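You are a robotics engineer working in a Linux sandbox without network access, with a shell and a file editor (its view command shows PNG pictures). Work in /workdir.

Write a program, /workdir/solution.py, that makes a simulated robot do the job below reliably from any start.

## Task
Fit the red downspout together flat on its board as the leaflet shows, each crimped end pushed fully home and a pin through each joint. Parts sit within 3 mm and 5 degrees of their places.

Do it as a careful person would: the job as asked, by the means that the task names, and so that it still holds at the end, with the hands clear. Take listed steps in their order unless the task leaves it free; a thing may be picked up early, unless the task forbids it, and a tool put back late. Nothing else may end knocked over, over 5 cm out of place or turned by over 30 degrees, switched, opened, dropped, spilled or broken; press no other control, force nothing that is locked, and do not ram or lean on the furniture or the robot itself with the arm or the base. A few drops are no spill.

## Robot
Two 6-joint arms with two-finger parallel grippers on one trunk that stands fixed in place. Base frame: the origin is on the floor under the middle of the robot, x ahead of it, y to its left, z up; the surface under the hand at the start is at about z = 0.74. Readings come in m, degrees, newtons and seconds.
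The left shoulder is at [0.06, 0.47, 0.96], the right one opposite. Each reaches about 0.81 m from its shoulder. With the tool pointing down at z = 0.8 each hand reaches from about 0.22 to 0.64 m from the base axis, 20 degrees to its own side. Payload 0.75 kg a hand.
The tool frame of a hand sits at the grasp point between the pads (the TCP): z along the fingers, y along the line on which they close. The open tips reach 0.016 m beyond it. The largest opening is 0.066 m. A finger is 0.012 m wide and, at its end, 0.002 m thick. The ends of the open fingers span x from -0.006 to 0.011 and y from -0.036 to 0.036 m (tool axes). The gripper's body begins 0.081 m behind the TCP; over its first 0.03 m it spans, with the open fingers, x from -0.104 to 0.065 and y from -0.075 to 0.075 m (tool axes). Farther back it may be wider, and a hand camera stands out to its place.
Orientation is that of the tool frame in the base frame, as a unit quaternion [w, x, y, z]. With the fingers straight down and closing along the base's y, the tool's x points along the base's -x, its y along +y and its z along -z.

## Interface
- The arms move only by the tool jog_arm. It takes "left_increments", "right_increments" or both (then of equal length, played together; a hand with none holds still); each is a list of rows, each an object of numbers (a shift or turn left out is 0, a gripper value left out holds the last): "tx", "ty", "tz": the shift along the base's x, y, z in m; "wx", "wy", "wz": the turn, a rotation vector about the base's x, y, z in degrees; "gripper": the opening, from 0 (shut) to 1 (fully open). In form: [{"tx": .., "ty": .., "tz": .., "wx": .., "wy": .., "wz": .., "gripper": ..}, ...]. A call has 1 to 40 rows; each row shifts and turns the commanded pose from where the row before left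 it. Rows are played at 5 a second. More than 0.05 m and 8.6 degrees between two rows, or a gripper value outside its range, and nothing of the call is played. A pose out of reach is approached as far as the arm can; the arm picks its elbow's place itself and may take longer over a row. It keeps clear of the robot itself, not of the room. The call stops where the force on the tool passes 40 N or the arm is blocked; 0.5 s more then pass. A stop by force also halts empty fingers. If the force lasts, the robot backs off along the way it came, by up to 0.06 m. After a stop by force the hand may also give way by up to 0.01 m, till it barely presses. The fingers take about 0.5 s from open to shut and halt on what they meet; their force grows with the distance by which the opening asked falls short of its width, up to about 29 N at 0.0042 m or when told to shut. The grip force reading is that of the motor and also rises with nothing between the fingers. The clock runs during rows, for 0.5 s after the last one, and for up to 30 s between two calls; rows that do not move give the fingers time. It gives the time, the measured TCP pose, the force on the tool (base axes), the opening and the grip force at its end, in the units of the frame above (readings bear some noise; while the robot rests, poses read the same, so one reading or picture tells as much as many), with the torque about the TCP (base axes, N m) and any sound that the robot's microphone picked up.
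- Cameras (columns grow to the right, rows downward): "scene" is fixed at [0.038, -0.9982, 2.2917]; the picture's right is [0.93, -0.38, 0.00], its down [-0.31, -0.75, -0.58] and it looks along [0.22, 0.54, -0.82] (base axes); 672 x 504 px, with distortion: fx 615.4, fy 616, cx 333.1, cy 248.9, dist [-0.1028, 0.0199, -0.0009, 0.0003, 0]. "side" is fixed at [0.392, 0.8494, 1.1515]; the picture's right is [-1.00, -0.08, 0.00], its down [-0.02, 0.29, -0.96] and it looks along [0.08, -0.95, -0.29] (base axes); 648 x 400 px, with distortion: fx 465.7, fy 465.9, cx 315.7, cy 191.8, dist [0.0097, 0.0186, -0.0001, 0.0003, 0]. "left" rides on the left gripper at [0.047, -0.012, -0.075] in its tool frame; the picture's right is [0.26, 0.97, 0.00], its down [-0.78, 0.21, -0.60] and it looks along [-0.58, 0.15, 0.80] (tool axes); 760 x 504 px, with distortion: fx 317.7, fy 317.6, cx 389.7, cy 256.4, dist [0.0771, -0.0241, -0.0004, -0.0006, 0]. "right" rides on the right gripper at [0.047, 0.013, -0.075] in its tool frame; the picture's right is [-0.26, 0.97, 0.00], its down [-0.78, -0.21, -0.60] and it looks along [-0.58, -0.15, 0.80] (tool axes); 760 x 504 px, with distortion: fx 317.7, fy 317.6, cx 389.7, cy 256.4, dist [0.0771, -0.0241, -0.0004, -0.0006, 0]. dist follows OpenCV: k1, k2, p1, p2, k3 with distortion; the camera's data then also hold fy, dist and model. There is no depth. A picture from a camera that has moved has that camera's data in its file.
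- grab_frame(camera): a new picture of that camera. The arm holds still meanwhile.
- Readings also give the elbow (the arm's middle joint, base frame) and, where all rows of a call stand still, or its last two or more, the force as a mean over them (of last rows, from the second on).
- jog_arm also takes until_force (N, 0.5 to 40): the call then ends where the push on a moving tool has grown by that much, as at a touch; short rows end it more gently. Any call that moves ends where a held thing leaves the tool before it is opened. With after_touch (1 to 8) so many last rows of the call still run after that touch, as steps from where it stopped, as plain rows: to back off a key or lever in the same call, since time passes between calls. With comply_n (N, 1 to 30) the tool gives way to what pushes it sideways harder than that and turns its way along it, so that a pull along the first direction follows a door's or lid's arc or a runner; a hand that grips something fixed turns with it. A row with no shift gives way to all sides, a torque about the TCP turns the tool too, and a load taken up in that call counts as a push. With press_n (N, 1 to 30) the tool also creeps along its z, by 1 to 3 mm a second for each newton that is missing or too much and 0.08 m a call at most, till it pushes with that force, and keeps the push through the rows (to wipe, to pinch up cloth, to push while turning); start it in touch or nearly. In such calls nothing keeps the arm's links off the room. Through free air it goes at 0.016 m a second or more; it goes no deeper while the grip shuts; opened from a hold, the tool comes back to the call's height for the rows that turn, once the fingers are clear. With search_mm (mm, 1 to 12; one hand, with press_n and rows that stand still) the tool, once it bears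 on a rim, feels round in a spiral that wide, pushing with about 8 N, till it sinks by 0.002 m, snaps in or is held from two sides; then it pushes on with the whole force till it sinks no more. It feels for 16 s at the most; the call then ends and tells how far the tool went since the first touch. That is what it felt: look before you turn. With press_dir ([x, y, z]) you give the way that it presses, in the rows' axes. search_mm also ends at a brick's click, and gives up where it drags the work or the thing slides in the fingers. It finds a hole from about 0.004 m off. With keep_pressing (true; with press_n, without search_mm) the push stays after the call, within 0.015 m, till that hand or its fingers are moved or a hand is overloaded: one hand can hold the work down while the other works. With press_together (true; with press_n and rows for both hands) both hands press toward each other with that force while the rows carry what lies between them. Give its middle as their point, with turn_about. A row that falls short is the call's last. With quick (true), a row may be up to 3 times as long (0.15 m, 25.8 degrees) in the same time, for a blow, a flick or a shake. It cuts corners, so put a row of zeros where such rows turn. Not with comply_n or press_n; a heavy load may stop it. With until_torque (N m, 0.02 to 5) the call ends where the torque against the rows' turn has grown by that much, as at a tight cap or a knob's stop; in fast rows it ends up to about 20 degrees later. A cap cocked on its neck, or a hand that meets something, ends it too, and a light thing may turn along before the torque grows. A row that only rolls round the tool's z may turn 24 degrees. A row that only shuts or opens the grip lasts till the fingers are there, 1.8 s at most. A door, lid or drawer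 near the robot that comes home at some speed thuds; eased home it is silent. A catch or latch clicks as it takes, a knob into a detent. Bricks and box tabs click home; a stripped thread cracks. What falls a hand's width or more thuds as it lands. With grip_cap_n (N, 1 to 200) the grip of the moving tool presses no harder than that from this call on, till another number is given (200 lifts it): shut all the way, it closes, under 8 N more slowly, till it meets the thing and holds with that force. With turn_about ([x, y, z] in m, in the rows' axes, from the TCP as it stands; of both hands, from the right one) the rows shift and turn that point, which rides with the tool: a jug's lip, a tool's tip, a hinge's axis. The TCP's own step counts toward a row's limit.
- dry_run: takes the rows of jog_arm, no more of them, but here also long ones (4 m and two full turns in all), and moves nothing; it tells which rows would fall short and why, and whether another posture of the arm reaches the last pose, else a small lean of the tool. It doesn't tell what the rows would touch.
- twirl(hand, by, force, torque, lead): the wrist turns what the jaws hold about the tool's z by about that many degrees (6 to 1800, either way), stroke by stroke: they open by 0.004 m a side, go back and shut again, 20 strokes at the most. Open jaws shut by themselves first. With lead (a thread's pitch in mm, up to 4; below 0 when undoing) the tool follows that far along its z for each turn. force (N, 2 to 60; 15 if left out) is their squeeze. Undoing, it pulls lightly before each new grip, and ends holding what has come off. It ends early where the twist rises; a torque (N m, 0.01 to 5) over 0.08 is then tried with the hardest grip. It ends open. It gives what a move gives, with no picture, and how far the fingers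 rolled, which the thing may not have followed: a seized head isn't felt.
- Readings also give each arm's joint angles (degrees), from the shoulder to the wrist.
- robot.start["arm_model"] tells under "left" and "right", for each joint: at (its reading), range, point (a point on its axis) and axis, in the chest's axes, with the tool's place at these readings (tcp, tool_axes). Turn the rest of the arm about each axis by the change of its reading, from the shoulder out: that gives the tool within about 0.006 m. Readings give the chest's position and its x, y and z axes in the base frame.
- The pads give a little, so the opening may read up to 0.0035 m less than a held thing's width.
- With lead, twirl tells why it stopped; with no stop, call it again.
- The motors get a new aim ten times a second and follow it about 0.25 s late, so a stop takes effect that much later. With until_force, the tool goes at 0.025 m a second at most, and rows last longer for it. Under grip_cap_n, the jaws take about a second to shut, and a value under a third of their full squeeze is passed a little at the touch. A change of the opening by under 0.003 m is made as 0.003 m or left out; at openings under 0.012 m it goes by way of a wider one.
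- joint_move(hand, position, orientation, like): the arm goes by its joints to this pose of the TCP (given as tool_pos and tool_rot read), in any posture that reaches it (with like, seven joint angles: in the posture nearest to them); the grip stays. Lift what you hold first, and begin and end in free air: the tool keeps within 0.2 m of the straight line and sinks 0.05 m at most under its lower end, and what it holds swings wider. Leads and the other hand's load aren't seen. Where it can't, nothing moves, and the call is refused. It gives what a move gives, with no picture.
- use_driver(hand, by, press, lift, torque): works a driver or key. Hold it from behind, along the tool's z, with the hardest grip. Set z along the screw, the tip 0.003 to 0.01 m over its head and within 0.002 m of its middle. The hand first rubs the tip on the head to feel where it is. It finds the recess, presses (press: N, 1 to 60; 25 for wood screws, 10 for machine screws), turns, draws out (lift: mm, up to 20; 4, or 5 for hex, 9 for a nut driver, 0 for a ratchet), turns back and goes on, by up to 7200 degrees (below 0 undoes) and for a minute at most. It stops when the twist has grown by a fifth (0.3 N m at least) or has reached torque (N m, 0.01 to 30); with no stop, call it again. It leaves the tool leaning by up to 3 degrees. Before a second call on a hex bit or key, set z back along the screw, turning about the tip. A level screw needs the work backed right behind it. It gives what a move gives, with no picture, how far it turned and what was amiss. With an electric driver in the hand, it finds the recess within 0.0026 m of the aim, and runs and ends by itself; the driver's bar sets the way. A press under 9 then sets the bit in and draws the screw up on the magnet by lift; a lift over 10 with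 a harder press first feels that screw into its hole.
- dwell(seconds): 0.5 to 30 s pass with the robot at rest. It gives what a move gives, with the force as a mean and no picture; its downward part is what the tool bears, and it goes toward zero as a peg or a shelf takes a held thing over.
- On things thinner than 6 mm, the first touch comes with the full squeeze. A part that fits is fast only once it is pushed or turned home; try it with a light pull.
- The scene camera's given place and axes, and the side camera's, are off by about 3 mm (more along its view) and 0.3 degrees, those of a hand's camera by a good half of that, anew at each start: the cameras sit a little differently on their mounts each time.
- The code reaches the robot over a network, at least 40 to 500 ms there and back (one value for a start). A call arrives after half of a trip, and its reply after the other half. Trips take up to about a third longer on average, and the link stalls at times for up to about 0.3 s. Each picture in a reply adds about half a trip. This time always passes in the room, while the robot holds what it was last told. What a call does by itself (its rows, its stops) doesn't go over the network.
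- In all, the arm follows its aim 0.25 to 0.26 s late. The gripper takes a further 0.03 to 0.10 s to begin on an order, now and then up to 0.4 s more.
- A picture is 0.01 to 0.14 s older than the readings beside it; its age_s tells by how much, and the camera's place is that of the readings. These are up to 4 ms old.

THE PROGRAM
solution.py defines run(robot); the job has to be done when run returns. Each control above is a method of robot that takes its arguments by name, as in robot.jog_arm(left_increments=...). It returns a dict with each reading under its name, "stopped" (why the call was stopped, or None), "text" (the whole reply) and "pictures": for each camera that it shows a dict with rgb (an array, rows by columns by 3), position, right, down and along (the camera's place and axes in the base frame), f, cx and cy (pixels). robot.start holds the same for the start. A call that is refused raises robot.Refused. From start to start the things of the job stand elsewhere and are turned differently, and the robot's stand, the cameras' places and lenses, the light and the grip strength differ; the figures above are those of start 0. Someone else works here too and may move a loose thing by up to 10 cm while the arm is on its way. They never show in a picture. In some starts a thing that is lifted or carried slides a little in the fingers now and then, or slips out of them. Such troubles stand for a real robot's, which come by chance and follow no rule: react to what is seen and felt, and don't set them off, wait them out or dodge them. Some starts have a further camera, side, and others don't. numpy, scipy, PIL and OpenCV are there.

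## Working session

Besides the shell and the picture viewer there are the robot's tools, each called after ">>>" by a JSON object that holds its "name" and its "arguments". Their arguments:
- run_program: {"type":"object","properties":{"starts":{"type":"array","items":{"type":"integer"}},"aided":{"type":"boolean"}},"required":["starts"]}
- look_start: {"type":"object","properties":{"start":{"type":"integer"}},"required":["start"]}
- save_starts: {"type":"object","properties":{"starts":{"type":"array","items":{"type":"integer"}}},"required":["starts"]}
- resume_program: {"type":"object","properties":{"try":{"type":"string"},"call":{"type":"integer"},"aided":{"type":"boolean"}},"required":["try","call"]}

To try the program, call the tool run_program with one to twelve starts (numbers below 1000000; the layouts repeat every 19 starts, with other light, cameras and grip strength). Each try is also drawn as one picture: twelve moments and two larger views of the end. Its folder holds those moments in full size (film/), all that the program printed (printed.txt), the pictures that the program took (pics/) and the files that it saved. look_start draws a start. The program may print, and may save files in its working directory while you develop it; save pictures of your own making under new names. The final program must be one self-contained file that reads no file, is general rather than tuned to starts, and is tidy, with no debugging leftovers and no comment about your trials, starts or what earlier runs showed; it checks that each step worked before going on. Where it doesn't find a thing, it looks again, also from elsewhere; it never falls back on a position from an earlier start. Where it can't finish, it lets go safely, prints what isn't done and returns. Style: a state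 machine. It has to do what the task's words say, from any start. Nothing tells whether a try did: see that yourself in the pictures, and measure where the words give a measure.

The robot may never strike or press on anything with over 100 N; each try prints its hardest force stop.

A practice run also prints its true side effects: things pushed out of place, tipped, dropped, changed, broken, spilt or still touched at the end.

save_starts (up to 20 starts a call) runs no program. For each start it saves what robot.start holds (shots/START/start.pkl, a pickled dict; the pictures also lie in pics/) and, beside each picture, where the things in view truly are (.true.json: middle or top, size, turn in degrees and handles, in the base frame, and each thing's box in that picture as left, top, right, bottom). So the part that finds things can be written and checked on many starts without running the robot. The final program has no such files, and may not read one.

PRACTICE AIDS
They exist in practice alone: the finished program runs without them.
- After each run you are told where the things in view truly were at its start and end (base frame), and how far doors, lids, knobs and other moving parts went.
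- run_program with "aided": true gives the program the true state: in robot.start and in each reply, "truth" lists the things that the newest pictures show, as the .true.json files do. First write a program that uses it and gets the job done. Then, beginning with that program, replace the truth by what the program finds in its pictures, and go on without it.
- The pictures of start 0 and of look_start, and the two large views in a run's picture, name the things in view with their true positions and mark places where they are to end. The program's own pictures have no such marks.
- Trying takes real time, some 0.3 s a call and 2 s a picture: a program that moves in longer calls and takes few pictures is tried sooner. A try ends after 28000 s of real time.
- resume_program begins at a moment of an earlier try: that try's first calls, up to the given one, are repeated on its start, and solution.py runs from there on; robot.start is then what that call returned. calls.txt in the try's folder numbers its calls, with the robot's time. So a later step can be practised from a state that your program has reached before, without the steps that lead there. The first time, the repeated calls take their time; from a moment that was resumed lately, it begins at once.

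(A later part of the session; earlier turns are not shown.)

```bash
cd /workdir && wc -l src/*.py && cat src/a_geom.py src/b_arm.py src/d_hand.py
```

```text
   82 src/a_geom.py
   70 src/b_arm.py
  182 src/c_view.py
  144 src/d_hand.py
  128 src/e_kit.py
  276 src/f_find.py
  196 src/g_plan.py
  297 src/h_moves.py
   71 src/i_route.py
  483 src/j_job.py
 1929 total
"""Fits the red downspout together on its board and pins its joints.

Lengths are in metres and angles in degrees. A pose is a pair (position, rotation matrix).
"""
import collections
import copy
import enum
import itertools

import cv2
import numpy as np
from scipy.spatial.transform import Rotation

# ---------------------------------------------------------------- geometry

UP = np.array([0.0, 0.0, 1.0])
DOWN = np.diag([-1.0, 1.0, -1.0])


def rot(axis, angles):
    """Rotation matrices about one of the three axes."""
    i, j = (axis + 1) % 3, (axis + 2) % 3
    c, s = np.cos(np.radians(angles)), np.sin(np.radians(angles))
    m = np.zeros(np.shape(angles) + (3, 3))
    m[..., axis, axis], m[..., i, i], m[..., j, j], m[..., j, i], m[..., i, j] = 1, c, c, s, -s
    return m


def rot_y(angles):
    return rot(1, angles)


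def rot_z(angles):
    return rot(2, angles)


def apply(matrices, vectors):
    return (matrices @ np.asarray(vectors, float)[..., None])[..., 0]


def to_matrix(turn):
    return Rotation.from_rotvec(np.array(turn, float), degrees=True).as_matrix()


def to_turn(matrix):
    return Rotation.from_matrix(matrix).as_rotvec(degrees=True)


def norm(v):
    return np.linalg.norm(v, axis=-1)


def wrap(a):
    return (a + 180) % 360 - 180


def heading(v):
    return np.degrees(np.arctan2(v[..., 1], v[..., 0]))


def along(yaw):
    return rot_z(yaw)[..., 0]


def attitude(yaw, lean=0.0, roll=0.0):
    """Fingers down, then leaning out towards yaw, then rolled about themselves."""
    return rot_z(yaw) @ rot_y(-lean) @ DOWN @ rot_z(roll)


def blend(a, b, t):
    return a[0] + (b[0] - a[0]) * t, to_matrix(to_turn(b[1] @ a[1].T) * t) @ a[1]


def between(a, b, count):
    return a[..., None, :] + (b - a)[..., None, :] * np.linspace(0, 1, count)[:, None]


def combinations(*values):
    """All combinations of some lists of numbers, as one array for each list."""
    return np.array(list(itertools.product(*values)), float).T


# ---------------------------------------------------------------- the arms

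SIDES = {'left': 1, 'right': -1}
UPPER_ARM = np.array([0.0595, 0.0, 0.3])
FOREARM = 0.3
WRIST_TO_TCP = 0.1998
JOINT_LOW = np.array([-150, -60, 27, -140, 11, -168])
JOINT_HIGH = np.array([150, 68, 165, 140, 122, 168])
CAMERA_PLACE = np.array([0.04715, -0.01248, -0.07538])     # on the left hand, in tool axes
CAMERA_AXES = np.array([[0.2557, 0.9668, 0.0], [-0.7757, 0.2052, -0.5968], [-0.577, 0.1526, 0.8024]]).T
# Spread of the errors of an arm: joint zeros, base shift, base tilt, camera shift, camera turn.
ERROR_SPREAD = np.array([2.0] * 6 + [0.004, 0.004, 0.01] + [0.25] * 2 + [0.002] * 3 + [0.2] * 3)


class Arm:
    """Kinematics of one arm. 'Read' poses are the robot's own, 'true' ones are corrected."""

    def __init__(self, side):
        self.side, self.sign = side, SIDES[side]
        self.shoulder = np.array([0.06, 0.47 * self.sign, 0.96])
        mirror = np.diag([1.0, self.sign, 1.0])
        axes = mirror @ CAMERA_AXES @ np.diag([self.sign, 1.0, 1.0])
        self.mount = mirror @ CAMERA_PLACE, Rotation.from_matrix(axes).as_matrix()
        self.errors = np.zeros(len(ERROR_SPREAD))
        self.load = np.zeros((0, 4))              # spheres round what it holds, in tool axes
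        self.tint = 0.19, 0.31, np.log(160)       # how its camera shows the board: redness, yellowness, light

    def read_pose(self, q):
        r = rot_z(q[..., 0]) @ rot_y(q[..., 1])
        p = self.shoulder + r @ UPPER_ARM
        r = r @ rot_y(q[..., 2])
        p = p + r[..., 2] * FOREARM
        r = r @ rot_z(q[..., 3]) @ rot_y(q[..., 4]) @ rot_z(q[..., 5])
        return p + r[..., 2] * WRIST_TO_TCP, r

    def read_joints(self, pose):
        """Joint angles for a read pose; they are NaN out of reach."""
        w = pose[0] - pose[1][..., 2] * WRIST_TO_TCP - self.shoulder
        d, upper = norm(w), norm(UPPER_ARM)
        d = np.where((d > 0.15) & (d < upper + FOREARM - 1e-5), d, np.nan)
        crank = np.degrees(np.arctan2(UPPER_ARM[0], UPPER_ARM[2]))
        q0 = heading(w)
        q1 = np.degrees(np.arccos(w[..., 2] / d) - np.arccos((upper**2 + d * d - FOREARM**2) / (2 * upper * d))) - crank
        q2 = 180 - np.degrees(np.arccos((upper**2 + FOREARM**2 - d * d) / (2 * upper * FOREARM))) + crank
        m = rot_y(-q1 - q2) @ rot_z(-q0) @ pose[1]
        q4 = np.degrees(np.arccos(np.clip(m[..., 2, 2], -1, 1)))
        return np.stack([q0, q1, q2, heading(m[..., 2]), q4, heading(m[..., 2, :] * [-1, 1, 0])], -1)

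    def true_pose(self, q, errors=None):
        e = self.errors if errors is None else errors
        p, r = self.read_pose(q + e[:6])
        tilt = to_matrix([e[9], e[10], 0])
        return self.shoulder + e[6:9] + (p - self.shoulder) @ tilt.T, tilt @ r

    def joints(self, pose):
        """Joint readings at which the tool truly has this pose."""
        e = self.errors
        tilt = to_matrix([e[9], e[10], 0])
        return self.read_joints((self.shoulder + (pose[0] - self.shoulder - e[6:9]) @ tilt, tilt.T @ pose[1])) - e[:6]

    def leeway(self, q):
        """How far the joints stay from their limits; below zero they do not get there."""
        return np.nan_to_num(np.minimum(q - JOINT_LOW, JOINT_HIGH - q).min(-1), nan=-99.0)

    def camera_pose(self, q, errors=None):
        e = self.errors if errors is None else errors
        p, r = self.true_pose(q, e)
        return p + r @ (self.mount[0] + e[11:14]), r @ to_matrix(e[14:17]) @ self.mount[1]


# ---------------------------------------------------------------- moving the hands

FULL_OPENING = 0.066
ROW_KEYS = ('tx', 'ty', 'tz', 'wx', 'wy', 'wz')
NO_PUSH = np.zeros(6)
LEAST_RUN_UP = np.array([0.4, 0.1, 0.15, 0.15, 0.15, 0.2])


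class Trouble(Exception):
    """A step did not work out."""


class Hand(Arm):
    """An arm with its servo: the soft joints are led through their friction and the rest is learnt as a bias."""

    def __init__(self, side, robot):
        super().__init__(side)
        self.robot = robot
        self.note(robot.start)
        self.command = self.read_pose(self.q)
        self.goal, self.bias, self.way = self.q, np.zeros(6), np.zeros(6)
        self.opening = FULL_OPENING

    def note(self, reply):
        q = np.array(reply[self.side + '_joint angles'], float)[[0, 1, 3, 4, 5, 6]]
        q[[0, 3, 5]] *= -self.sign
        finer = self.read_joints((np.array(reply[self.side + '_tool_pos']), self.read_pose(q)[1]))
        self.q = finer if np.abs(finer - q).max() < 0.5 else q
        self.width = reply[self.side + '_width']

    @property
    def pose(self):
        return self.true_pose(self.q)

    def aim(self, q, push):
        """The command under which the arm comes to q; push is the share of each joint's friction to overcome."""
        load = 1.0 + 10.0 * norm((self.read_pose(np.r_[q[:4], 0, 0])[0] - self.shoulder)[:2])
        friction = np.array([0.23, 0.09 * load, 0.5, 0.13, 0.1, 0.33])
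        p, r = self.read_pose(q + friction * push - [0, 0.15 * load, 0.5, 0, 0, 0])
        return p + self.bias[:3], r @ to_matrix(self.bias[3:])

    def play(self, rows):
        for first in range(0, len(rows), 40):
            reply = self.robot.jog_arm(**{self.side + '_increments': rows[first:first + 40]})
            self.note(reply)
            if reply['stopped'] or 'is now the measured one' in reply['text']:
                self.goal, self.command = self.q, self.aim(self.q, NO_PUSH)
                raise Trouble(f'the {self.side} hand was stopped: {reply["stopped"]}')

    def follow(self, path, pushes=None):
        """Moves along a path of joint angles, one set a row; at its end the joints are left in the middle of their play."""
        if pushes is None:
            pushes = np.tanh(np.diff([self.goal, *path], axis=0) / 0.05)
        self.way = pushes[-1]
        aims = [self.aim(q, push) for q, push in zip(path, pushes)]
        rows = []
        for aim in aims + aims[-1:] * 2 + [self.aim(path[-1], NO_PUSH)]:
            shift, turn = aim[0] - self.command[0], to_turn(aim[1] @ self.command[1].T)
            count = 1 + int(max(norm(shift) / 0.049, norm(turn) / 8.5))
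            rows += [dict(zip(ROW_KEYS, map(float, np.r_[shift, turn] / count)))] * count
            self.command = aim
        self.goal = path[-1]
        self.play(rows)

    def line(self, poses, speed, steady=False):
        """Moves the tool along straight lines through true poses. If steady, all joints go on the way that they came."""
        stops, last = [], self.true_pose(self.goal)
        for pose in poses:
            far = max(norm(pose[0] - last[0]), norm(to_turn(pose[1] @ last[1].T)) * 0.002)
            count = 1 + int(far / speed * 5)
            stops += [blend(last, pose, (k + 1) / count) for k in range(count)]
            last = pose
        path = self.joints(tuple(map(np.array, zip(*stops))))
        if self.leeway(path).min() < -2:
            raise Trouble(f'the {self.side} hand cannot follow a straight line there')
        self.follow(path, [self.way] * len(path) if steady else None)

    def shift(self, by, speed):
        p, r = self.true_pose(self.goal)
        self.line([(p + by, r)], speed)

    def swing(self, stops):
        """Moves through free air by the joints, from one set of angles to the next."""
        path = []
        for a, b in zip([self.goal, *stops], stops):
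            far = max(norm(self.read_pose(b)[0] - self.read_pose(a)[0]) / 0.04, np.abs(b - a).max() / 7)
            ease = np.linspace(0, 1, 3 + int(far * 1.3))[1:]
            path += [a + (b - a) * t for t in ease - np.sin(2 * np.pi * ease) / 14]
        self.follow(path)
        self.learn(0.6)

    def miss(self):
        """By how much the tool misses its goal: a shift, and a turn in its own axes."""
        goal, now = self.read_pose(self.goal), self.read_pose(self.q)
        return np.r_[goal[0] - now[0], to_turn(now[1].T @ goal[1])]

    def learn(self, gain):
        self.bias += gain * self.miss()

    def run_up(self, start, pose, onward, within, tries=3):
        """Comes from start to a pose, each joint turning the way that it will go on to onward, so that its friction
        stays the same. Corrects the bias and comes again until the tool misses by less than within."""
        first, last, beyond = (self.joints(p) for p in (start, pose, onward))
        if self.leeway(np.array([first, last, beyond])).min() < -2:
            raise Trouble(f'the {self.side} hand does not reach there')
        way = np.sign(beyond - last)
        first = last - way * np.maximum(way * (last - first), LEAST_RUN_UP)
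        for _ in range(tries):
            back, forth = between(self.goal, first, 4)[1:], between(first, last, 5)[1:]
            self.follow([*back, *forth], [np.tanh((first - self.goal) / 0.1)] * len(back) + [way] * len(forth))
            if norm(self.miss()[:3]) < within:
                return
            self.learn(0.9)

    def trim(self, point, target, within, tries=6):
        """Swings the tool about the wrist until its point stands over the target; the stiffer joints stay at rest."""
        for _ in range(tries):
            p, r = self.pose
            miss = (target - p - r @ point)[:2]
            if norm(miss) < within:
                return
            p, r = self.true_pose(self.goal)
            wrist = p - r[:, 2] * WRIST_TO_TCP
            lever = p + r @ point - wrist
            turn = to_matrix(0.6 * np.degrees(np.cross(lever, np.r_[miss, -lever[:2] @ miss / lever[2]]) / (lever @ lever)))
            q = self.joints((wrist + turn @ (p - wrist), turn @ r))
            self.follow([q], [0.5 * np.tanh((q - self.goal) / 0.05)])

    def relax(self):
        """Takes the strain out of the joints where the hand stands."""
        self.follow([self.q], [NO_PUSH])

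    def grip(self, opening):
        self.opening = opening
        self.play([{'gripper': float(min(1.0, opening / FULL_OPENING))}, {}])

    def look(self):
        return View(self, self.robot.grab_frame(camera=self.side)['pictures'][self.side])

    def own_pose(self, x, y, z, yaw, lean, roll):
        """A pose given for the left hand, mirrored for the right one."""
        return np.array([x, y * self.sign, z]), attitude(yaw * self.sign, lean, roll * self.sign)
```

```bash
cd /workdir && cat src/j_job.py
```

```text
# ---------------------------------------------------------------- the job

# Poses for a look round, given for the left hand: x, y, z, yaw, lean, roll.
PARK = (0.28, 0.52, 1.05, 0, 0, 0)
SURVEY = [(0.34, 0.42, 1.06, 0, 0, 0), (0.50, 0.44, 1.04, 0, 0, 0), (0.55, 0.28, 0.95, -60, 22, 35),
          (0.48, 0.16, 1.04, -20, 5, 20), (0.34, 0.14, 1.06, -20, 0, 20), (0.32, 0.16, 0.93, -45, 35, 0),
          (0.44, 0.04, 0.94, -48, 12, -70), (0.46, 0.10, 0.93, 10, 18, 100), (0.50, 0.22, 0.94, -30, -18, 0),
          (0.27, 0.20, 1.05, -30, -8, 30), (0.27, 0.42, 1.05, 0, -8, 0)]
PIN_COUNT = len(STEPS)
SEAT = PIN_SHANK - (TOP_Z - HOLE_Z)         # how far below the hole the tip of a seated pin is
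# Where a pin is tried in its first, second and third go at a hole: how far beyond it and beside it.
FEELS = [[(0, 0), (0, 0), (-0.003, 0)], [(0, 0), (0.003, 0), (-0.005, 0)], [(0, 0), (0, 0.0025), (0, -0.0025)]]
MOST_TROUBLES, MOST_MOVES, MOST_PUSHES = 12, 90, 4


class State(enum.Enum):
    SURVEY = 'look round and find everything'
    DECIDE = 'choose the next step'
    CARRY = 'bring a part or a pin to another place'
    PUSH = 'push a crimp home'
    MEASURE = 'look closely at a joint'
    PIN = 'put a pin through a joint'
    INSPECT = 'look over the finished work'
    RECOVER = 'let go after a step that failed'
    LEAVE = 'take the hands away and report'
    END = 'nothing more'


def pose_at(grasp, place, lift=0.0):
    """The tool's pose in one grasp of a thing at a place."""
    p, r = tool_poses(grasp, place, lift)
    return p[0, 0], r[0, 0]


class Job:
    """The state machine: each state is a method that does its step, checks it and returns the next state."""

    def __init__(self, robot):
        self.robot = robot
        self.hands = [Hand(side, robot) for side in SIDES]
        self.out = list(self.hands)             # hands that are not parked
        self.board, self.parts, self.pins = None, make_kit(), []
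        self.move = self.step = self.hold = None
        self.reached = 0                        # how many joints have been made
        self.measured, self.closed = {}, set()
        self.pushes, self.stalled = collections.Counter(), collections.Counter()
        self.driven, self.troubles, self.moves = [], [], 0
        self.inspected = self.recovering = False

    def run(self):
        state = State.SURVEY
        while state is not State.END:
            try:
                state = getattr(self, state.name.lower())()
            except (Trouble, self.robot.Refused) as trouble:
                self.troubles.append(str(trouble))
                state = State.RECOVER if state is not State.LEAVE else State.END

    @property
    def world(self):
        return World(self.board, [part for part in self.parts if part.place is not None] + self.pins)

    @property
    def planner(self):
        return Planner(self.hands, self.board, self.parts, self.pins)

    # -------- going about

    def park(self, hand):
        goal = hand.joints(hand.own_pose(*PARK))
        hand.swing([goal] if self.board is None else route(hand, goal, self.world))
        self.out.remove(hand)

    def bring_out(self, hand):
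        """Only one hand is over the board at a time."""
        for other in [h for h in self.out if h is not hand]:
            self.park(other)
        self.out = [hand]

    def travel(self, hand, goal, opening, world=None):
        world = world or self.world
        if hand.leeway(goal) < -2:
            raise Trouble(f'the {hand.side} hand does not reach there')
        self.bring_out(hand)
        if opening != hand.opening:
            ends, cost = exits(hand, hand.goal, world)
            if len(ends) and headroom(hand, hand.pose, hand.opening) < 0:
                hand.swing([ends[cost.argmin()]])
            hand.grip(opening)
        hand.swing(route(hand, goal, world))

    def look_at(self, hand, spots, weights, count):
        views = []
        for q in viewpoints(hand, spots, weights, self.world, count):
            self.travel(hand, q, FULL_OPENING)
            views.append(hand.look())
        return views

    def nearest_hand(self, spot):
        return min(self.hands, key=lambda hand: norm(hand.shoulder - spot) - 0.03 * (hand in self.out))

    # -------- keeping track of things

    def refit(self, part, views, reach):
        """Brings a part's place up to date. Returns whether its hole or pin bears that out."""
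        others = [p for p in self.parts if p is not part and p.place is not None]
        place, merit, holes = fit_part(part, part.place, views, others, reach)
        if merit + 40 * holes < 30:
            raise Trouble(f'the {part.name} is not where it was')
        part.place = place
        return holes > 0 or part.pinned

    def refind(self, pin, views):
        for reach in (0.005, 0.018):
            found = fit_pin(views, pin.place, reach, self.parts)
            if found and norm(found[1][:2] - pin.place[:2]) < reach - 0.001 and all(
                    norm(found[1][:2] - other.place[:2]) > 0.01 for other in self.pins if other is not pin):
                pin.place = found[1]
                return
        raise Trouble('a pin is not where it was')

    def observe(self, views, things, reach=0.006):
        """Brings the places of some things up to date, and makes sure that nothing else in sight has moved."""
        for part in [t for t in things if isinstance(t, Part)]:
            self.refit(part, views, reach)
        if any(at_odds(view, self.board, self.parts) for view in views):
            raise Trouble('a part is not where it was')
        for pin in self.pins:
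            if pin in things or any(astray(view, pin, self.parts) for view in views):
                self.refind(pin, views)

    def study(self, hand, parts):
        """Looks closely at some parts, most of all at their holes."""
        spots = [to_world(p.place, p.points([-0.036, 0.036], TOP_Z - 0.01, 0.025)) for p in parts]
        weights = [np.full(len(s), 1 / len(s)) for s in spots] + [np.full(len(parts), 0.7)]
        views = self.look_at(hand, np.concatenate(spots + [[p.hole() for p in parts]]), np.concatenate(weights), 1 + len(parts))
        for part in parts:
            if not views or not self.refit(part, views, 0.012):
                views += self.look_at(self.nearest_hand(part.hole()), part.hole()[None], np.ones(1), 2)
                if not views or not self.refit(part, views, 0.012):
                    raise Trouble(f'the hole in the {part.name} is not where it should be')
        self.observe(views, parts, 0.004)
        return views

    def note_standing_pins(self, views, parts):
        for part in parts:
            votes = [vote for vote in (pin_stands(view, part) for view in views) if vote is not None]
            if votes:
                part.pinned = bool(np.mean(votes) > 0.4)

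    def trace_chain(self, views):
        """Follows the joined parts from the long pipe on; a push may have shoved them. Returns those found."""
        pipe = self.parts[ANCHOR]
        for shifts in (np.outer(np.arange(-4, 5), [0, 0.025, 0]), np.outer(np.arange(-6, 7), [0.016, 0, 0])):
            pipe.place, there = best_fit(pipe, [compose(pipe.place, shift) for shift in shifts], views, [])
        known = [pipe] * bool(there)
        for moving, fixed in [step for step in STEPS if self.pushes[step]]:
            part, gaps = self.parts[moving], (0,) if self.parts[max(moving, fixed)].pinned else (0, 0.014, 0.028, 0.042)
            if self.parts[fixed] in known:
                part.place, there = best_fit(part, [home(self.parts, moving, fixed, gap) for gap in gaps], views, known)
                known += [part] * bool(there)
        return known

    def locate(self, views):
        """Finds the parts and pins in some views. Returns whether all of them are there."""
        known = self.trace_chain(views) if self.pushes[STEPS[0]] and self.parts[ANCHOR].place is not None else []
        missing = [part for part in self.parts if part not in known]
        for part in missing:
            part.place = None
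        search_parts(missing, views, self.board, known)
        if any(part.place is None for part in self.parts):
            return False
        final = assembly(self.parts, self.parts[ANCHOR].place)[0]
        (a, a_home), (b, b_home) = [(self.parts[i], final[i].place) for i in (2, 4)]
        if norm((a.place - a_home)[:2]) + norm((b.place - b_home)[:2]) > norm((b.place - a_home)[:2]) + norm((a.place - b_home)[:2]):
            a.place, b.place = b.place, a.place
        self.note_standing_pins(views, self.driven)
        lying = PIN_COUNT - sum(part.pinned for part in self.parts)
        self.pins = [Pin(place) for place in find_pins(views, self.board, self.parts)[:lying]]
        return len(self.pins) == lying

    # -------- taking and letting go

    def take(self, hand, thing, grasp):
        """Looks at a thing, comes down round it and shuts the fingers.

        Returns the grasp as it came about, or None if the thing lies otherwise than was planned for."""
        planned, taking, is_pin = compose(thing.place, thing.middle), grasp.taking(), isinstance(thing, Pin)
        self.travel(hand, hand.joints(pose_at(taking, thing.place, thing.hover)), grasp.opening[0])
        self.observe([hand.look()], [thing])
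        off = relative(planned, compose(thing.place, thing.middle))
        if norm(off[:2]) > 0.003 or abs(off[2]) > 5:
            return None
        self.hold = hand, thing, grasp, None
        over, close, down = (pose_at(taking, thing.place, lift) for lift in (thing.hover, thing.skim, -0.003 * is_pin))
        hand.run_up(over, close, down, 0.0015)
        hand.learn(0.6)
        hand.line([down], 0.04, steady=True)
        if hand.miss()[2] < -0.009:
            raise Trouble(f'the fingers met something on their way round the {thing.name}')
        hand.grip(0)
        self.check_grip()
        p, r = hand.pose
        across = np.r_[r[:2, 1], 0] / norm(r[:2, 1])
        slide = p - pose_at(taking, thing.place)[0]
        slide -= across * (slide @ across)
        if is_pin:
            slide[2] = (FINGERTIP @ grasp.pose[1][0].T)[:, 2].min() - (FINGERTIP @ r.T)[:, 2].min()
        back = rot_z(heading(grasp.pose[1][0][:, 1]) - heading(across))
        held = grasp.pose[0] + back @ slide, (back @ r)[None]
        self.hold = hand, thing, grasp, held
        return held

    def check_grip(self):
        hand, thing, grasp, _ = self.hold
        if not -0.0045 < hand.width - grasp.width[0] < 0.003:
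            raise Trouble(f'the {thing.name} is not properly between the fingers')

    def release(self):
        hand, thing, grasp, _ = self.hold
        hand.relax()
        hand.grip(grasp.opening[0])
        self.hold, hand.load = None, np.zeros((0, 4))
        hand.shift(UP * thing.hover, 0.05)

    def set_down(self, place):
        hand, thing, _, held = self.hold
        above, over, close, down = (pose_at(held, place, lift) for lift in (0.028, 0.02, 0.008, -0.001))
        hand.line([above], 0.08)
        hand.run_up(over, close, down, 0.002, 2)
        hand.learn(0.6)
        hand.line([down], 0.03, steady=True)
        thing.place = place
        self.release()

    def put_back(self):
        """Lays a held pin down where it was taken."""
        hand, pin, _, held = self.hold
        self.travel(hand, hand.joints(pose_at(held, pin.place, pin.hover)), 0, self.world.without(pin))
        self.set_down(pin.place)

    # -------- pinning

    def aim_pin(self, part, body, tip, rotation, feel):
        """Looks at the held pin and at a hole, and brings the tip just over it. Returns the tip and the spot aimed at."""
        hand, hole = self.hold[0], part.hole()
        self.check_grip()
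        view, axis = hand.look(), (tip - body) / norm(tip - body)
        slide = slide_in_hand(view, body, axis)
        if not abs(slide) < 0.006:
            raise Trouble('the pin has slid in the fingers')
        tip, hole = tip + slide * axis, (find_hole(view, part, part.place) or [hole])[0]
        target = hole + rot_z(heading(rotation[:, 2])) @ [feel[0] - 0.0005, feel[1], 0] - 0.0006 * along(part.place[2])
        hand.run_up(*[(target + UP * lift - rotation @ tip, rotation) for lift in (0.017, 0.005, -SEAT)], 0.002)
        hand.trim(tip, target, 0.0008)
        return tip, target

    def sink_pin(self, part, tip, target):
        """Lowers the held pin with a light push. If it stalls, its tip is steered to the side where the crimp's hole
        lies when a joint stands a little open. Returns whether the pin is seated."""
        hand, stalls = self.hold[0], 0
        for _ in range(9):
            now, goal = (p + r @ tip - target for p, r in (hand.pose, hand.true_pose(hand.goal)))
            blocked = now[2] - goal[2] > 0.003
            stalls += blocked
            if blocked and -now[2] > SEAT - 0.0035 or stalls > 3:
                break
            steer = (-0.001 * stalls * along(part.place[2]) - now) * blocked
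            hand.shift(np.r_[steer[:2], max(now[2] - 0.0075, -SEAT - 0.0045) - goal[2]], 0.025)
        return -now[2] > SEAT - 0.0035

    # -------- the states

    def survey(self):
        for hand in list(self.out):
            self.park(hand)
        views = []
        for turn in (0, 25, -25):
            for hand in self.hands:
                if hand.opening != FULL_OPENING:
                    hand.grip(FULL_OPENING)
                self.out = [hand]
                for x, y, z, yaw, lean, roll in SURVEY:
                    q = hand.joints(hand.own_pose(x - abs(turn) * 0.0008, y + turn * 0.0016, z, yaw, lean, roll + turn))
                    if hand.leeway(q) > 0:
                        hand.swing([q])
                        views.append(hand.look())
                hand.swing([hand.joints(hand.own_pose(*PARK))])
                self.out = []
            if self.board is None:
                agree = calibrate(self.hands, views) > 12
                tied = [sum(agree[i].any() for i, v in enumerate(views) if v.arm is hand) for hand in self.hands]
                self.board = find_board(views) if min(tied) >= 6 else None
            if self.board is not None and self.locate(views):
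                break
        if self.board is None or any(part.place is None for part in self.parts):
            self.troubles.append('not all parts can be found')
            return State.LEAVE
        self.measured, self.closed = {}, set()
        return State.DECIDE

    def decide(self):
        self.moves += 1
        if self.moves > MOST_MOVES or len(self.troubles) >= MOST_TROUBLES:
            return State.LEAVE
        planner = self.planner
        built = planner.built()
        bare = [step for index in PIN_ORDER for step in STEPS if max(step) == index and not self.parts[index].pinned]
        doubtful = [step for step in STEPS[:self.reached] if step not in built][:1] + [step for step in built if step in bare and step not in self.closed]
        for self.step in doubtful + (bare[:1] if built == STEPS else []):
            if self.step not in self.measured:
                return State.MEASURE
        self.reached = len(built)
        for self.step in built:
            if self.step in bare and self.step not in self.closed and self.pushes[self.step] < MOST_PUSHES:
                self.move = planner.fit(*self.step)
                if self.move:
                    return State.CARRY if self.move.lift else State.PUSH
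        if built != STEPS:
            self.step = STEPS[len(built)]
            if not built and not planner.joined(*self.step) and not planner.workable(self.parts[ANCHOR].place):
                self.move = planner.lay_anchor()
            else:
                self.move = None if planner.joined(*self.step) else planner.clear_pin()
            self.move = self.move or planner.fit(*self.step)
            if self.move and not self.move.lift and self.step not in self.measured:
                return State.MEASURE
        elif bare and self.pins:
            self.step = bare[0]
            self.move = planner.pin(max(self.step))
            if isinstance(self.move, tuple):
                return State.PIN
        else:
            return State.INSPECT
        if not self.move:
            raise Trouble('no way was found to go on')
        return State.CARRY if self.move.lift else State.PUSH

    def carry(self):
        move = self.move
        hand, thing = move.hand, move.thing
        held = self.take(hand, thing, move.grasp)
        if held is None:
            return State.DECIDE
        hand.line([pose_at(held, place, move.lift) for place in move.places], 0.08)
        self.check_grip()
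        hand.learn(0.7)
        self.set_down(move.places[-1])
        if isinstance(thing, Pin):
            self.observe([hand.look()], [thing])
            return State.DECIDE
        self.measured.clear()
        if thing is self.parts[self.step[0]] and self.planner.joined(*self.step):
            return State.MEASURE
        self.study(hand, [thing])
        return State.DECIDE

    def push(self):
        hand, part = self.move.hand, self.move.thing
        held = self.take(hand, part, self.move.grasp)
        if held is None:
            self.measured.clear()
            return State.DECIDE
        self.pushes[self.step] += 1
        gap = self.measured[self.step]
        shut = seam(self.parts, *self.step)[0] - gap
        self.measured.clear()

        def poses(*backs):
            return [pose_at(held, home(self.parts, *self.step, shut + back), 0.0015) for back in backs]

        if gap > CRIMP:
            hand.line([raised(hand.true_pose(hand.goal), 0.003)] + poses(max(gap, CRIMP + 0.008), CRIMP + 0.005), 0.03)
            hand.settle(0.001)
        if gap > 0.012:
            hand.line(poses(0.009), 0.025)
            hand.settle(0.0012, 1)
        hand.line(poses(-0.0012), 0.02)
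        hand.settle(0.001, 2)
        self.check_grip()
        part.place = home(self.parts, *self.step, shut)
        self.release()
        return State.MEASURE

    def measure(self):
        crimp, mouth = (self.parts[i] for i in sorted(self.step))
        views = self.study(self.nearest_hand(mouth.hole()), [crimp, mouth])
        gap, offset, kink = seam(self.parts, *self.step)
        if gap < CRIMP / 2 and not mouth.pinned:        # the hole in a bare crimp may pass for the one in the mouth
            place, _ = best_fit(mouth, [mouth.place, compose(mouth.place, [CRIMP, 0, 0])], views, [crimp])
            if norm(place[:2] - mouth.place[:2]) > CRIMP / 2:
                raise Trouble(f'the crimp has not gone into the {mouth.name}')
            lines = [line for line in (gap_in_view(view, mouth) for view in views) if line is not None]
            if lines and gap < 0.004:
                gap = np.median(lines)
        self.measured[self.step] = gap
        self.closed.discard(self.step)
        if gap < (0.0005 if self.stalled[self.step] else 0.0012) and abs(offset) < 0.002 and abs(kink) < 2.5:
            self.closed.add(self.step)
        return State.DECIDE

    def pin(self):
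        (hand, pin, grasp), part = self.move, self.parts[max(self.step)]
        held = self.take(hand, pin, grasp)
        if held is None:
            return State.DECIDE
        held = held[0][0], held[1][0]
        body, tip = ((np.array([x, 0, PIN_Z]) - held[0]) @ held[1] for x in (0, PIN_BODY / 2 + PIN_SHANK))
        world = self.world.without(pin)
        cost, yaw = plan_drive(hand, part, held, world)
        if np.isinf(cost):
            raise Trouble(f'the hole in the {part.name} is out of reach')
        hand.load = np.array([[*body, 0.009], [*(body + tip) / 2, 0.005], [*tip, 0.004]])
        rotation = pin_poses(held, part.hole(), [yaw], 0)[1][0, 0]
        hand.shift(UP * pin.hover, 0.06)
        self.travel(hand, hand.joints((part.hole() + UP * 0.022 - rotation @ tip, rotation)), 0, world)
        self.measured.clear()
        for feel in FEELS[self.stalled[self.step] % len(FEELS)]:
            point, target = self.aim_pin(part, body, tip, rotation, feel)
            if self.sink_pin(part, point, target):
                break
            hand.relax()
            hand.shift(UP * (target[2] + 0.022 - (hand.pose[0] + rotation @ point)[2]), 0.04)
        else:
            self.stalled[self.step] += 1
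            self.put_back()
            self.troubles.append(f'the pin does not go through the joint at the {part.name}')
            return State.DECIDE
        self.pins.remove(pin)
        self.driven.append(part)
        part.pinned = True
        self.release()
        self.note_standing_pins([hand.look()], [part])
        if not part.pinned:
            raise Trouble(f'the pin does not stand in the {part.name}')
        return State.DECIDE

    def inspect(self):
        standing = sum(part.pinned for part in self.parts)
        for hand in sorted(self.hands, key=lambda h: h not in self.out):
            parts = [self.parts[i] for i in PIN_ORDER if min(self.hands, key=lambda h: norm(h.shoulder - self.parts[i].hole())) is hand]
            holes = np.array([part.hole() for part in parts])
            views = self.look_at(hand, holes + UP * 0.012, np.ones(len(holes)), 2) if len(holes) else []
            self.observe(views, [])
            self.note_standing_pins(views, parts)
        if sum(part.pinned for part in self.parts) < standing:
            raise Trouble('a pin has come out')
        self.inspected = True
        return State.LEAVE

    def recover(self):
        if self.hold:
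            hand, thing, grasp, held = self.hold
            again, self.recovering = self.recovering, True      # a second trouble here leads straight to letting go
            if held is not None and hand.width > 0.005 and not again:
                if isinstance(thing, Pin):
                    self.put_back()
                else:
                    hand.shift(UP * (held[0][0, 2] - hand.pose[0][2]), 0.03)
            if self.hold:
                self.release()
        self.recovering = False
        return State.SURVEY if len(self.troubles) < MOST_TROUBLES else State.LEAVE

    def leave(self):
        pinned = [self.parts[max(step)].pinned for step in STEPS]
        for step, fast in zip(STEPS, pinned):
            names = ' and '.join('the ' + self.parts[i].name for i in step)
            if STEPS.index(step) >= self.reached:
                print(f'Not done: {names} are not joined.')
            elif not fast:
                print(f'Not done: the joint of {names} has no pin.')
        if all(pinned) and self.inspected:
            print('Done: all five joints are pushed home and pinned.')
        elif self.troubles:
            print('Last trouble:', self.troubles[-1])
        for hand in list(self.out):
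            self.park(hand)
        return State.END


def run(robot):
    Job(robot).run()
```

```bash
cd /workdir && cat src/c_view.py src/e_kit.py
```

```text
# ---------------------------------------------------------------- pictures and calibration

BOARD_Z = 0.752                       # heights are counted so that the board's top lies here
AREA = np.array([[0.2, -0.64], [0.76, 0.64]])


def grid(area, step, z):
    x, y = np.meshgrid(np.arange(area[0][0], area[1][0], step), np.arange(area[0][1], area[1][1], step), indexing='ij')
    return np.stack([x, y, np.full_like(x, z)], -1)


def blur(image, sigma):
    return cv2.GaussianBlur(image, (0, 0), sigma)


def erode(mask, size):
    return cv2.erode(mask.astype(np.uint8), np.ones((size, size), np.uint8), borderValue=0) > 0


class View:
    """A picture from a hand's camera, with the camera's true pose."""

    def __init__(self, arm, picture):
        self.arm, self.rgb = arm, picture['rgb']
        self.lens = np.array([[picture['f'], 0, picture['cx']], [0, picture.get('fy', picture['f']), picture['cy']], [0, 0, 1]])
        self.dist = np.array(picture.get('dist', np.zeros(5)), float)
        axes = Rotation.from_matrix(np.array([picture[k] for k in ('right', 'down', 'along')]).T).as_matrix()
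        r = axes @ arm.mount[1].T
        self.q = arm.read_joints((picture['position'] - r @ arm.mount[0], r))
        self.place, self.axes = arm.camera_pose(self.q)
        smooth = np.log(blur(self.rgb.astype(np.float32), 1.0) + 2)
        self.redness, self.yellowness = smooth[..., 0] - smooth[..., 1], smooth[..., 1] - smooth[..., 2]
        tan = ((self.redness > 0.03) & (self.redness < np.minimum(0.42, self.yellowness + 0.05))
               & (self.yellowness > 0.18) & (smooth[..., 1] > np.log(45)))
        if tan.sum() > 8000:
            arm.tint = np.median(self.redness[tan]), np.median(self.yellowness[tan]), np.median(smooth[tan, 0])
        self.redness -= arm.tint[0]
        self.yellowness -= arm.tint[1]
        light = smooth[..., 0] - arm.tint[2]
        self.wood = ((self.redness > -0.15) & (self.redness < np.minimum(0.2, self.yellowness + 0.14))
                     & (self.yellowness > -0.12) & (smooth[..., 1] > np.log(45)))
        self.red = (self.redness - self.yellowness > 0.35) & (self.redness > 0.1) & (light > -1.6)
        self.open = ~self.red & (light > -0.6)
        self.glare = self.open & (blur(self.red.astype(np.float32), 4) > 0.3) & ~self.wood
        self.orange = (self.redness > 0.16) & (self.yellowness > 0.11) & (light > -1.3)
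        self.lit = ~self.red & (light > -1.1)
        self.ground = self.wood | self.open & (self.redness < -0.1)
        self.edge = None

    def project(self, points):
        """Pixels of points; those behind or far beside the camera land outside the picture."""
        c = (points - self.place) @ self.axes
        depth = np.maximum(c[..., 2], 1e-4)
        x, y = c[..., 0] / depth, c[..., 1] / depth
        r2 = np.minimum(x * x + y * y, 2.6)
        k1, k2, p1, p2, k3 = self.dist
        f = 1 + r2 * (k1 + r2 * (k2 + r2 * k3))
        u = x * f + 2 * p1 * x * y + p2 * (r2 + 2 * x * x)
        v = y * f + 2 * p2 * x * y + p1 * (r2 + 2 * y * y)
        return np.stack([self.lens[0, 0] * u + self.lens[0, 2], self.lens[1, 1] * v + self.lens[1, 2]], -1)

    def sample(self, image, points, outside=0.0):
        uv = np.clip(self.project(points), -1e4, 1e4).astype(np.float32)
        flat = uv.reshape(-1, uv.shape[-2], 2)
        out = cv2.remap(np.asarray(image, np.float32), flat, None, cv2.INTER_LINEAR, borderValue=(outside,) * 4)
        return out.reshape(uv.shape[:-1] + image.shape[2:])

    def outline(self):
        """Rays along which red meets the board or the table: origins, runs for a unit of height, and a pixel's angle."""
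        if self.edge is None:
            _, patches, sizes, _ = cv2.connectedComponentsWithStats(self.ground.astype(np.uint8))
            ground = self.ground & (sizes[patches, cv2.CC_STAT_AREA] > 3000)        # small patches show through a pipe, or are glints
            red = blur(self.red.astype(np.float32), 1.5)
            v, u = np.nonzero(self.red & ~erode(self.red, 3))
            out = -np.stack([g[v, u] for g in np.gradient(red)[::-1]], 1)
            steep = np.linalg.norm(out, axis=1)
            out, uv = out / (steep[:, None] + 1e-9), np.c_[u, v].astype(float)

            def beside(image, by):
                return cv2.remap(np.asarray(image, np.float32), (uv + out * by).astype(np.float32)[None, :32000], None, cv2.INTER_LINEAR)[0]

            keep = np.flatnonzero((steep[:32000] > 0.15) & (beside(ground, 3) > 0.5) & (beside(ground, 5) > 0.5)) if len(uv) else []
            rays = cv2.undistortPoints(np.r_[[[0, 0]], (uv + 1.14 * out)[keep]][:, None], self.lens, self.dist)[1:, 0]
            rays = np.c_[rays, np.ones(len(rays))] @ self.axes.T
            rays = rays[rays[:, 2] < -0.3 * np.linalg.norm(rays, axis=1)]
            self.edge = self.place + 0 * rays, rays / rays[:, 2:], np.full(len(rays), 1 / self.lens[0, 0])
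        return self.edge

    def grain(self):
        """Marks in the board's wood grain: places, descriptions, rays and how sharply each is fixed."""
        step = 0.001
        points = grid(AREA, step, BOARD_Z)
        footprint = ((points - self.place)**2).sum(-1) / (self.place[2] - BOARD_Z) / self.lens[0, 0]
        seen = ((self.sample(erode(self.wood, 5), points) > 0.99) & (footprint < 0.003)).astype(np.float32)
        shade = self.sample(np.log(self.rgb.astype(np.float32).sum(2) + 3), points)

        def mean(image, sigma):
            return blur(image * seen, sigma) / (blur(seen, sigma) + 1e-6)

        band = mean(shade, 1) - mean(shade, 6)
        band = np.clip(band / np.sqrt(mean(band * band, 14) + 0.004**2), -2.5, 2.5) * seen
        image = (128 + 50 * band).astype(np.uint8)
        sift = cv2.SIFT_create(contrastThreshold=0.03, edgeThreshold=30)
        found = {k.pt: k for k in sift.detect(image, erode(seen, 9).astype(np.uint8)) if k.size < 20}
        marks = [cv2.KeyPoint(*k.pt, k.size, 0, k.response, k.octave) for k in found.values()]
        if len(marks) < 20:
            return None
        marks, looks = sift.compute(image, marks)
        cell = np.array([k.pt[::-1] for k in marks])
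        places = np.c_[AREA[0] + (cell - 0.25) * step, np.full(len(cell), BOARD_Z)]
        gx, gy = np.gradient(blur(band, 1))
        i, j = cell.round().astype(int).T
        tensor = np.stack([blur(g, 3)[i, j] for g in (gx * gx, gx * gy, gx * gy, gy * gy)], -1).reshape(-1, 2, 2)
        tensor = tensor / np.trace(tensor, axis1=1, axis2=2)[:, None, None] + 0.04 * np.eye(2)
        spread = np.array([0.0002 + 0.00004 * k.size for k in marks]) + 0.1 * footprint[i, j]
        return places, looks, (places - self.place) @ self.axes, tensor / spread[:, None, None]**2


def match_grain(views, reach):
    """Pairs of marks that show the same spot of the board: views, rays and weight of each."""
    grains = [(i, g) for i, g in enumerate(v.grain() for v in views) if g is not None]
    pairs = []
    for n, (i, a) in enumerate(grains):
        for j, b in grains[:n]:
            cost = (a[1]**2).sum(1)[:, None] + (b[1]**2).sum(1) - 2 * a[1] @ b[1].T
            gap = np.hypot(a[0][:, None, 0] - b[0][:, 0], a[0][:, None, 1] - b[0][:, 1])
            cost[gap > max(reach, 0.04)] = 1e9
            rows, best = np.arange(len(cost)), cost.argmin(1)
            two = np.partition(cost, 1, axis=1)
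            good = (two[:, 0] < 0.6 * two[:, 1]) & (two[:, 0] < 9e4) & (cost.argmin(0)[best] == rows) & (gap[rows, best] < reach)
            if good.sum() >= 12:
                pairs.append((i, j, a[2][good], b[2][best[good]], (a[3][good] + b[3][best[good]]) / 4))
    return pairs


def board_hits(view, rays):
    """Where rays meet the board, and how that changes with a shift and turn of the camera."""
    r = rays @ view.axes.T
    d = r * ((BOARD_Z - view.place[2]) / r[:, 2])[:, None]
    g = np.zeros((len(r), 2, 3))
    g[:, 0, 0] = g[:, 1, 1] = 1
    g[:, :, 2] = -r[:, :2] / r[:, 2:]
    return (view.place + d)[:, :2], np.concatenate([g, np.radians(np.cross(d[:, None], g))], 2)


def adjust(arms, views, pairs, scales):
    """Fits the arms' errors so that all views agree on the grain. Returns each view's agreeing marks."""
    size, count = len(ERROR_SPREAD), len(views)
    spread = np.r_[np.tile(ERROR_SPREAD, len(arms)), np.tile([0.0002] * 3 + [0.03] * 3, count)]
    x = np.r_[np.concatenate([a.errors for a in arms]), np.zeros(6 * count)]
    for scale in scales:
        chain = np.zeros((6 * count, len(x)))
        for i, view in enumerate(views):
            first, own = size * arms.index(view.arm), size * len(arms) + 6 * i
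            p, r = view.arm.camera_pose(view.q)
            for k, nudge in enumerate(np.diag(ERROR_SPREAD * 0.01)):
                p2, r2 = view.arm.camera_pose(view.q, view.arm.errors + nudge)
                chain[6 * i:6 * i + 6, first + k] = np.r_[p2 - p, to_turn(r2 @ r.T)] / nudge[k]
            chain[6 * i:6 * i + 6, own:own + 6] = np.eye(6)
            view.place, view.axes = p + x[own:own + 3], to_matrix(x[own + 3:own + 6]) @ r
        normal, pull, agree = np.zeros((6 * count, 6 * count)), np.zeros(6 * count), np.zeros((count, count))
        for i, j, rays_i, rays_j, weight in pairs:
            (a, da), (b, db) = board_hits(views[i], rays_i), board_hits(views[j], rays_j)
            miss = np.einsum('ni,nij,nj->n', a - b, weight, a - b)
            slope = np.concatenate([da, -db], 2)
            weighed = weight @ slope / ((1 + miss / scale**2)**2 * scale**2)[:, None, None]
            at = np.r_[6 * i:6 * i + 6, 6 * j:6 * j + 6]
            normal[np.ix_(at, at)] += np.einsum('nia,nib->ab', weighed, slope)
            pull[at] += np.einsum('nia,ni->a', weighed, b - a)
            agree[i, j] = agree[j, i] = (miss < 4).sum()
        information = chain.T @ normal @ chain + np.diag(spread**-2)
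        x += np.linalg.solve(information, chain.T @ pull - x / spread**2)
        for k, arm in enumerate(arms):
            arm.errors = x[size * k:size * k + size].copy()
    return agree


def calibrate(arms, views):
    adjust(arms, views, match_grain(views, 0.12), np.geomspace(100, 2, 30))
    return adjust(arms, views, match_grain(views, 0.004), [4, 3] + [2] * 6)


# ---------------------------------------------------------------- the kit
# What lies flat has a place: x, y and yaw. A part's place is that of its mouth, looking down the pipe.

BOARD_HALF = np.array([0.18, 0.45])
RACK_PLACE, RACK_HALF, RACK_HEIGHT = np.array([-0.1442, -0.0544, 0.0]), np.array([0.015, 0.106]), 0.018
HALF_WIDTH, HALF_HEIGHT, CORNER = 0.0285, 0.04, 0.012       # the pipes' section
TOP_Z = BOARD_Z + 2 * HALF_HEIGHT
CRIMP, CRIMP_STEP, CRIMP_TAPER = 0.028, 0.0011, 0.0026
BEND_START, BEND_RADIUS, BEND_ANGLE = 0.035, 0.062, 75.0
BEND_END = BEND_START + np.radians(BEND_ANGLE) * BEND_RADIUS
HOLE_INSET, HOLE_RADIUS, HOLE_Z = 0.015, 0.00275, TOP_Z - 0.0015
PIN_RADIUS, PIN_BODY, PIN_SHANK, PIN_BUTTON = 0.0065, 0.022, 0.015, 0.005
PIN_Z = BOARD_Z + PIN_RADIUS


def to_world(place, points):
    """Points, or places, given relative to a place; heights are kept."""
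    return np.asarray(points, float) @ rot_z(place[2]).T + [place[0], place[1], 0]


def to_local(place, points):
    return (np.asarray(points, float) - [place[0], place[1], 0]) @ rot_z(place[2])


def compose(a, b):
    return to_world(a, b) + [0, 0, a[2]]


def relative(a, b):
    """Place b as seen from place a."""
    return np.r_[to_local(a, b)[:2], wrap(b[2] - a[2])]


def invert(a):
    return relative(a, np.zeros(3))


def box_distance(a, b):
    """Signed distance to a corner, from the signed distances to its two faces."""
    return np.hypot(np.maximum(a, 0), np.maximum(b, 0)) + np.minimum(np.maximum(a, b), 0)


class Thing:
    """Something that lies on the board. A grasp is a pose of the tool relative to its place."""

    def at(self, place):
        twin = copy.copy(self)
        twin.place = place
        return twin


class Part(Thing):
    """A pipe or an elbow: length runs from the mouth to the crimp's shoulder, bend is 1 to the left."""

    hover, skim = 0.06, 0.045           # how far over its grasp the open hand looks at it, and just clears it

    def __init__(self, name, length, bend=0):
        self.name, self.length, self.bend = name, length, bend
        self.place, self.pinned = None, False
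        self.reach = (length + CRIMP) / 2 + HALF_WIDTH
        self.middle = np.r_[self.points([0], 0).mean(0)[:2], 0]
        self.hull = np.concatenate([self.points([-0.016, 0.016], BOARD_Z), self.points([-HALF_WIDTH, 0, HALF_WIDTH], BOARD_Z + CORNER)])

    def station(self, s):
        """Place of the middle line at s from the mouth."""
        if not self.bend or s < BEND_START:
            return np.array([s, 0.0, 0.0])
        a = min((s - BEND_START) / BEND_RADIUS, np.radians(BEND_ANGLE))
        arc = [BEND_START + BEND_RADIUS * np.sin(a), self.bend * BEND_RADIUS * (1 - np.cos(a)), self.bend * np.degrees(a)]
        return compose(arc, [max(0.0, s - BEND_END), 0, 0])

    def distance(self, points, place=None):
        """Signed distance of points from the part's hull."""
        p = to_local(self.place if place is None else place, points)
        s, n = p[..., 0], p[..., 1]
        if self.bend:
            x, y = s - BEND_START, BEND_RADIUS - n * self.bend
            a = np.arctan2(x, y)
            a = np.clip(np.where(a < -2.5, np.pi, a), 0, np.radians(BEND_ANGLE))
            s = BEND_START + BEND_RADIUS * a + x * np.cos(a) - y * np.sin(a)
            n = BEND_RADIUS - x * np.sin(a) - y * np.cos(a)
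        beyond = s - self.length
        slim = CORNER + CRIMP_STEP * np.clip(beyond / 0.002, 0, 1) + CRIMP_TAPER * np.clip(beyond / CRIMP, 0, 1)
        height = np.abs(p[..., 2] - BOARD_Z - HALF_HEIGHT)
        section = box_distance(np.abs(n) - HALF_WIDTH + slim, height - HALF_HEIGHT + slim) - CORNER
        return box_distance(section, np.maximum(-s, beyond - CRIMP))

    def points(self, offsets, z, step=0.012, inset=0.0):
        """Points in the part's own axes on lines along it."""
        end = self.length + CRIMP - inset
        stations = [self.station(s) for s in np.linspace(inset, end, 2 + int(end / step))]
        return np.concatenate([to_world(st, [[0, n, z] for n in offsets]) for st in stations])

    def hole(self, place=None):
        return to_world(self.place if place is None else place, [HOLE_INSET, 0, HOLE_Z])

    def pin_distance(self, points):
        """Distance of points from a pin that stands in the hole."""
        off = points - self.hole()
        return box_distance(norm(off[..., :2]) - PIN_RADIUS, np.abs(off[..., 2] - 0.015) - 0.015)


class Pin(Thing):
    """A lying pin. Its place is the middle of its body, looking towards the tip."""

    name, pinned = 'pin', False
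    hover, skim = 0.04, 0.015
    reach, middle = PIN_BODY / 2 + PIN_SHANK, np.zeros(3)
    hull = np.array([[x, y, BOARD_Z] for x in (-0.011, 0, 0.011) for y in (-PIN_RADIUS, PIN_RADIUS)]
                    + [[x, 0, PIN_Z] for x in (-0.016, 0.018, 0.026)])

    def __init__(self, place):
        self.place = place

    def distance(self, points, place=None):
        p = to_local(self.place if place is None else place, points)
        x, r = p[..., 0], np.hypot(p[..., 1], p[..., 2] - PIN_Z)
        metal = box_distance(np.maximum(-x - PIN_BUTTON, x - PIN_SHANK) - PIN_BODY / 2, r - 0.0025)
        return np.minimum(box_distance(np.abs(x) - PIN_BODY / 2, r - PIN_RADIUS), metal)


def make_kit():
    """The parts in the way that water runs through them."""
    elbow = BEND_END + 0.0222
    return [Part('top elbow', elbow, 1), Part('short pipe', 0.07), Part('second elbow', elbow, -1),
            Part('long pipe', 0.17), Part('bottom elbow', elbow, -1), Part('medium pipe', 0.11)]
```

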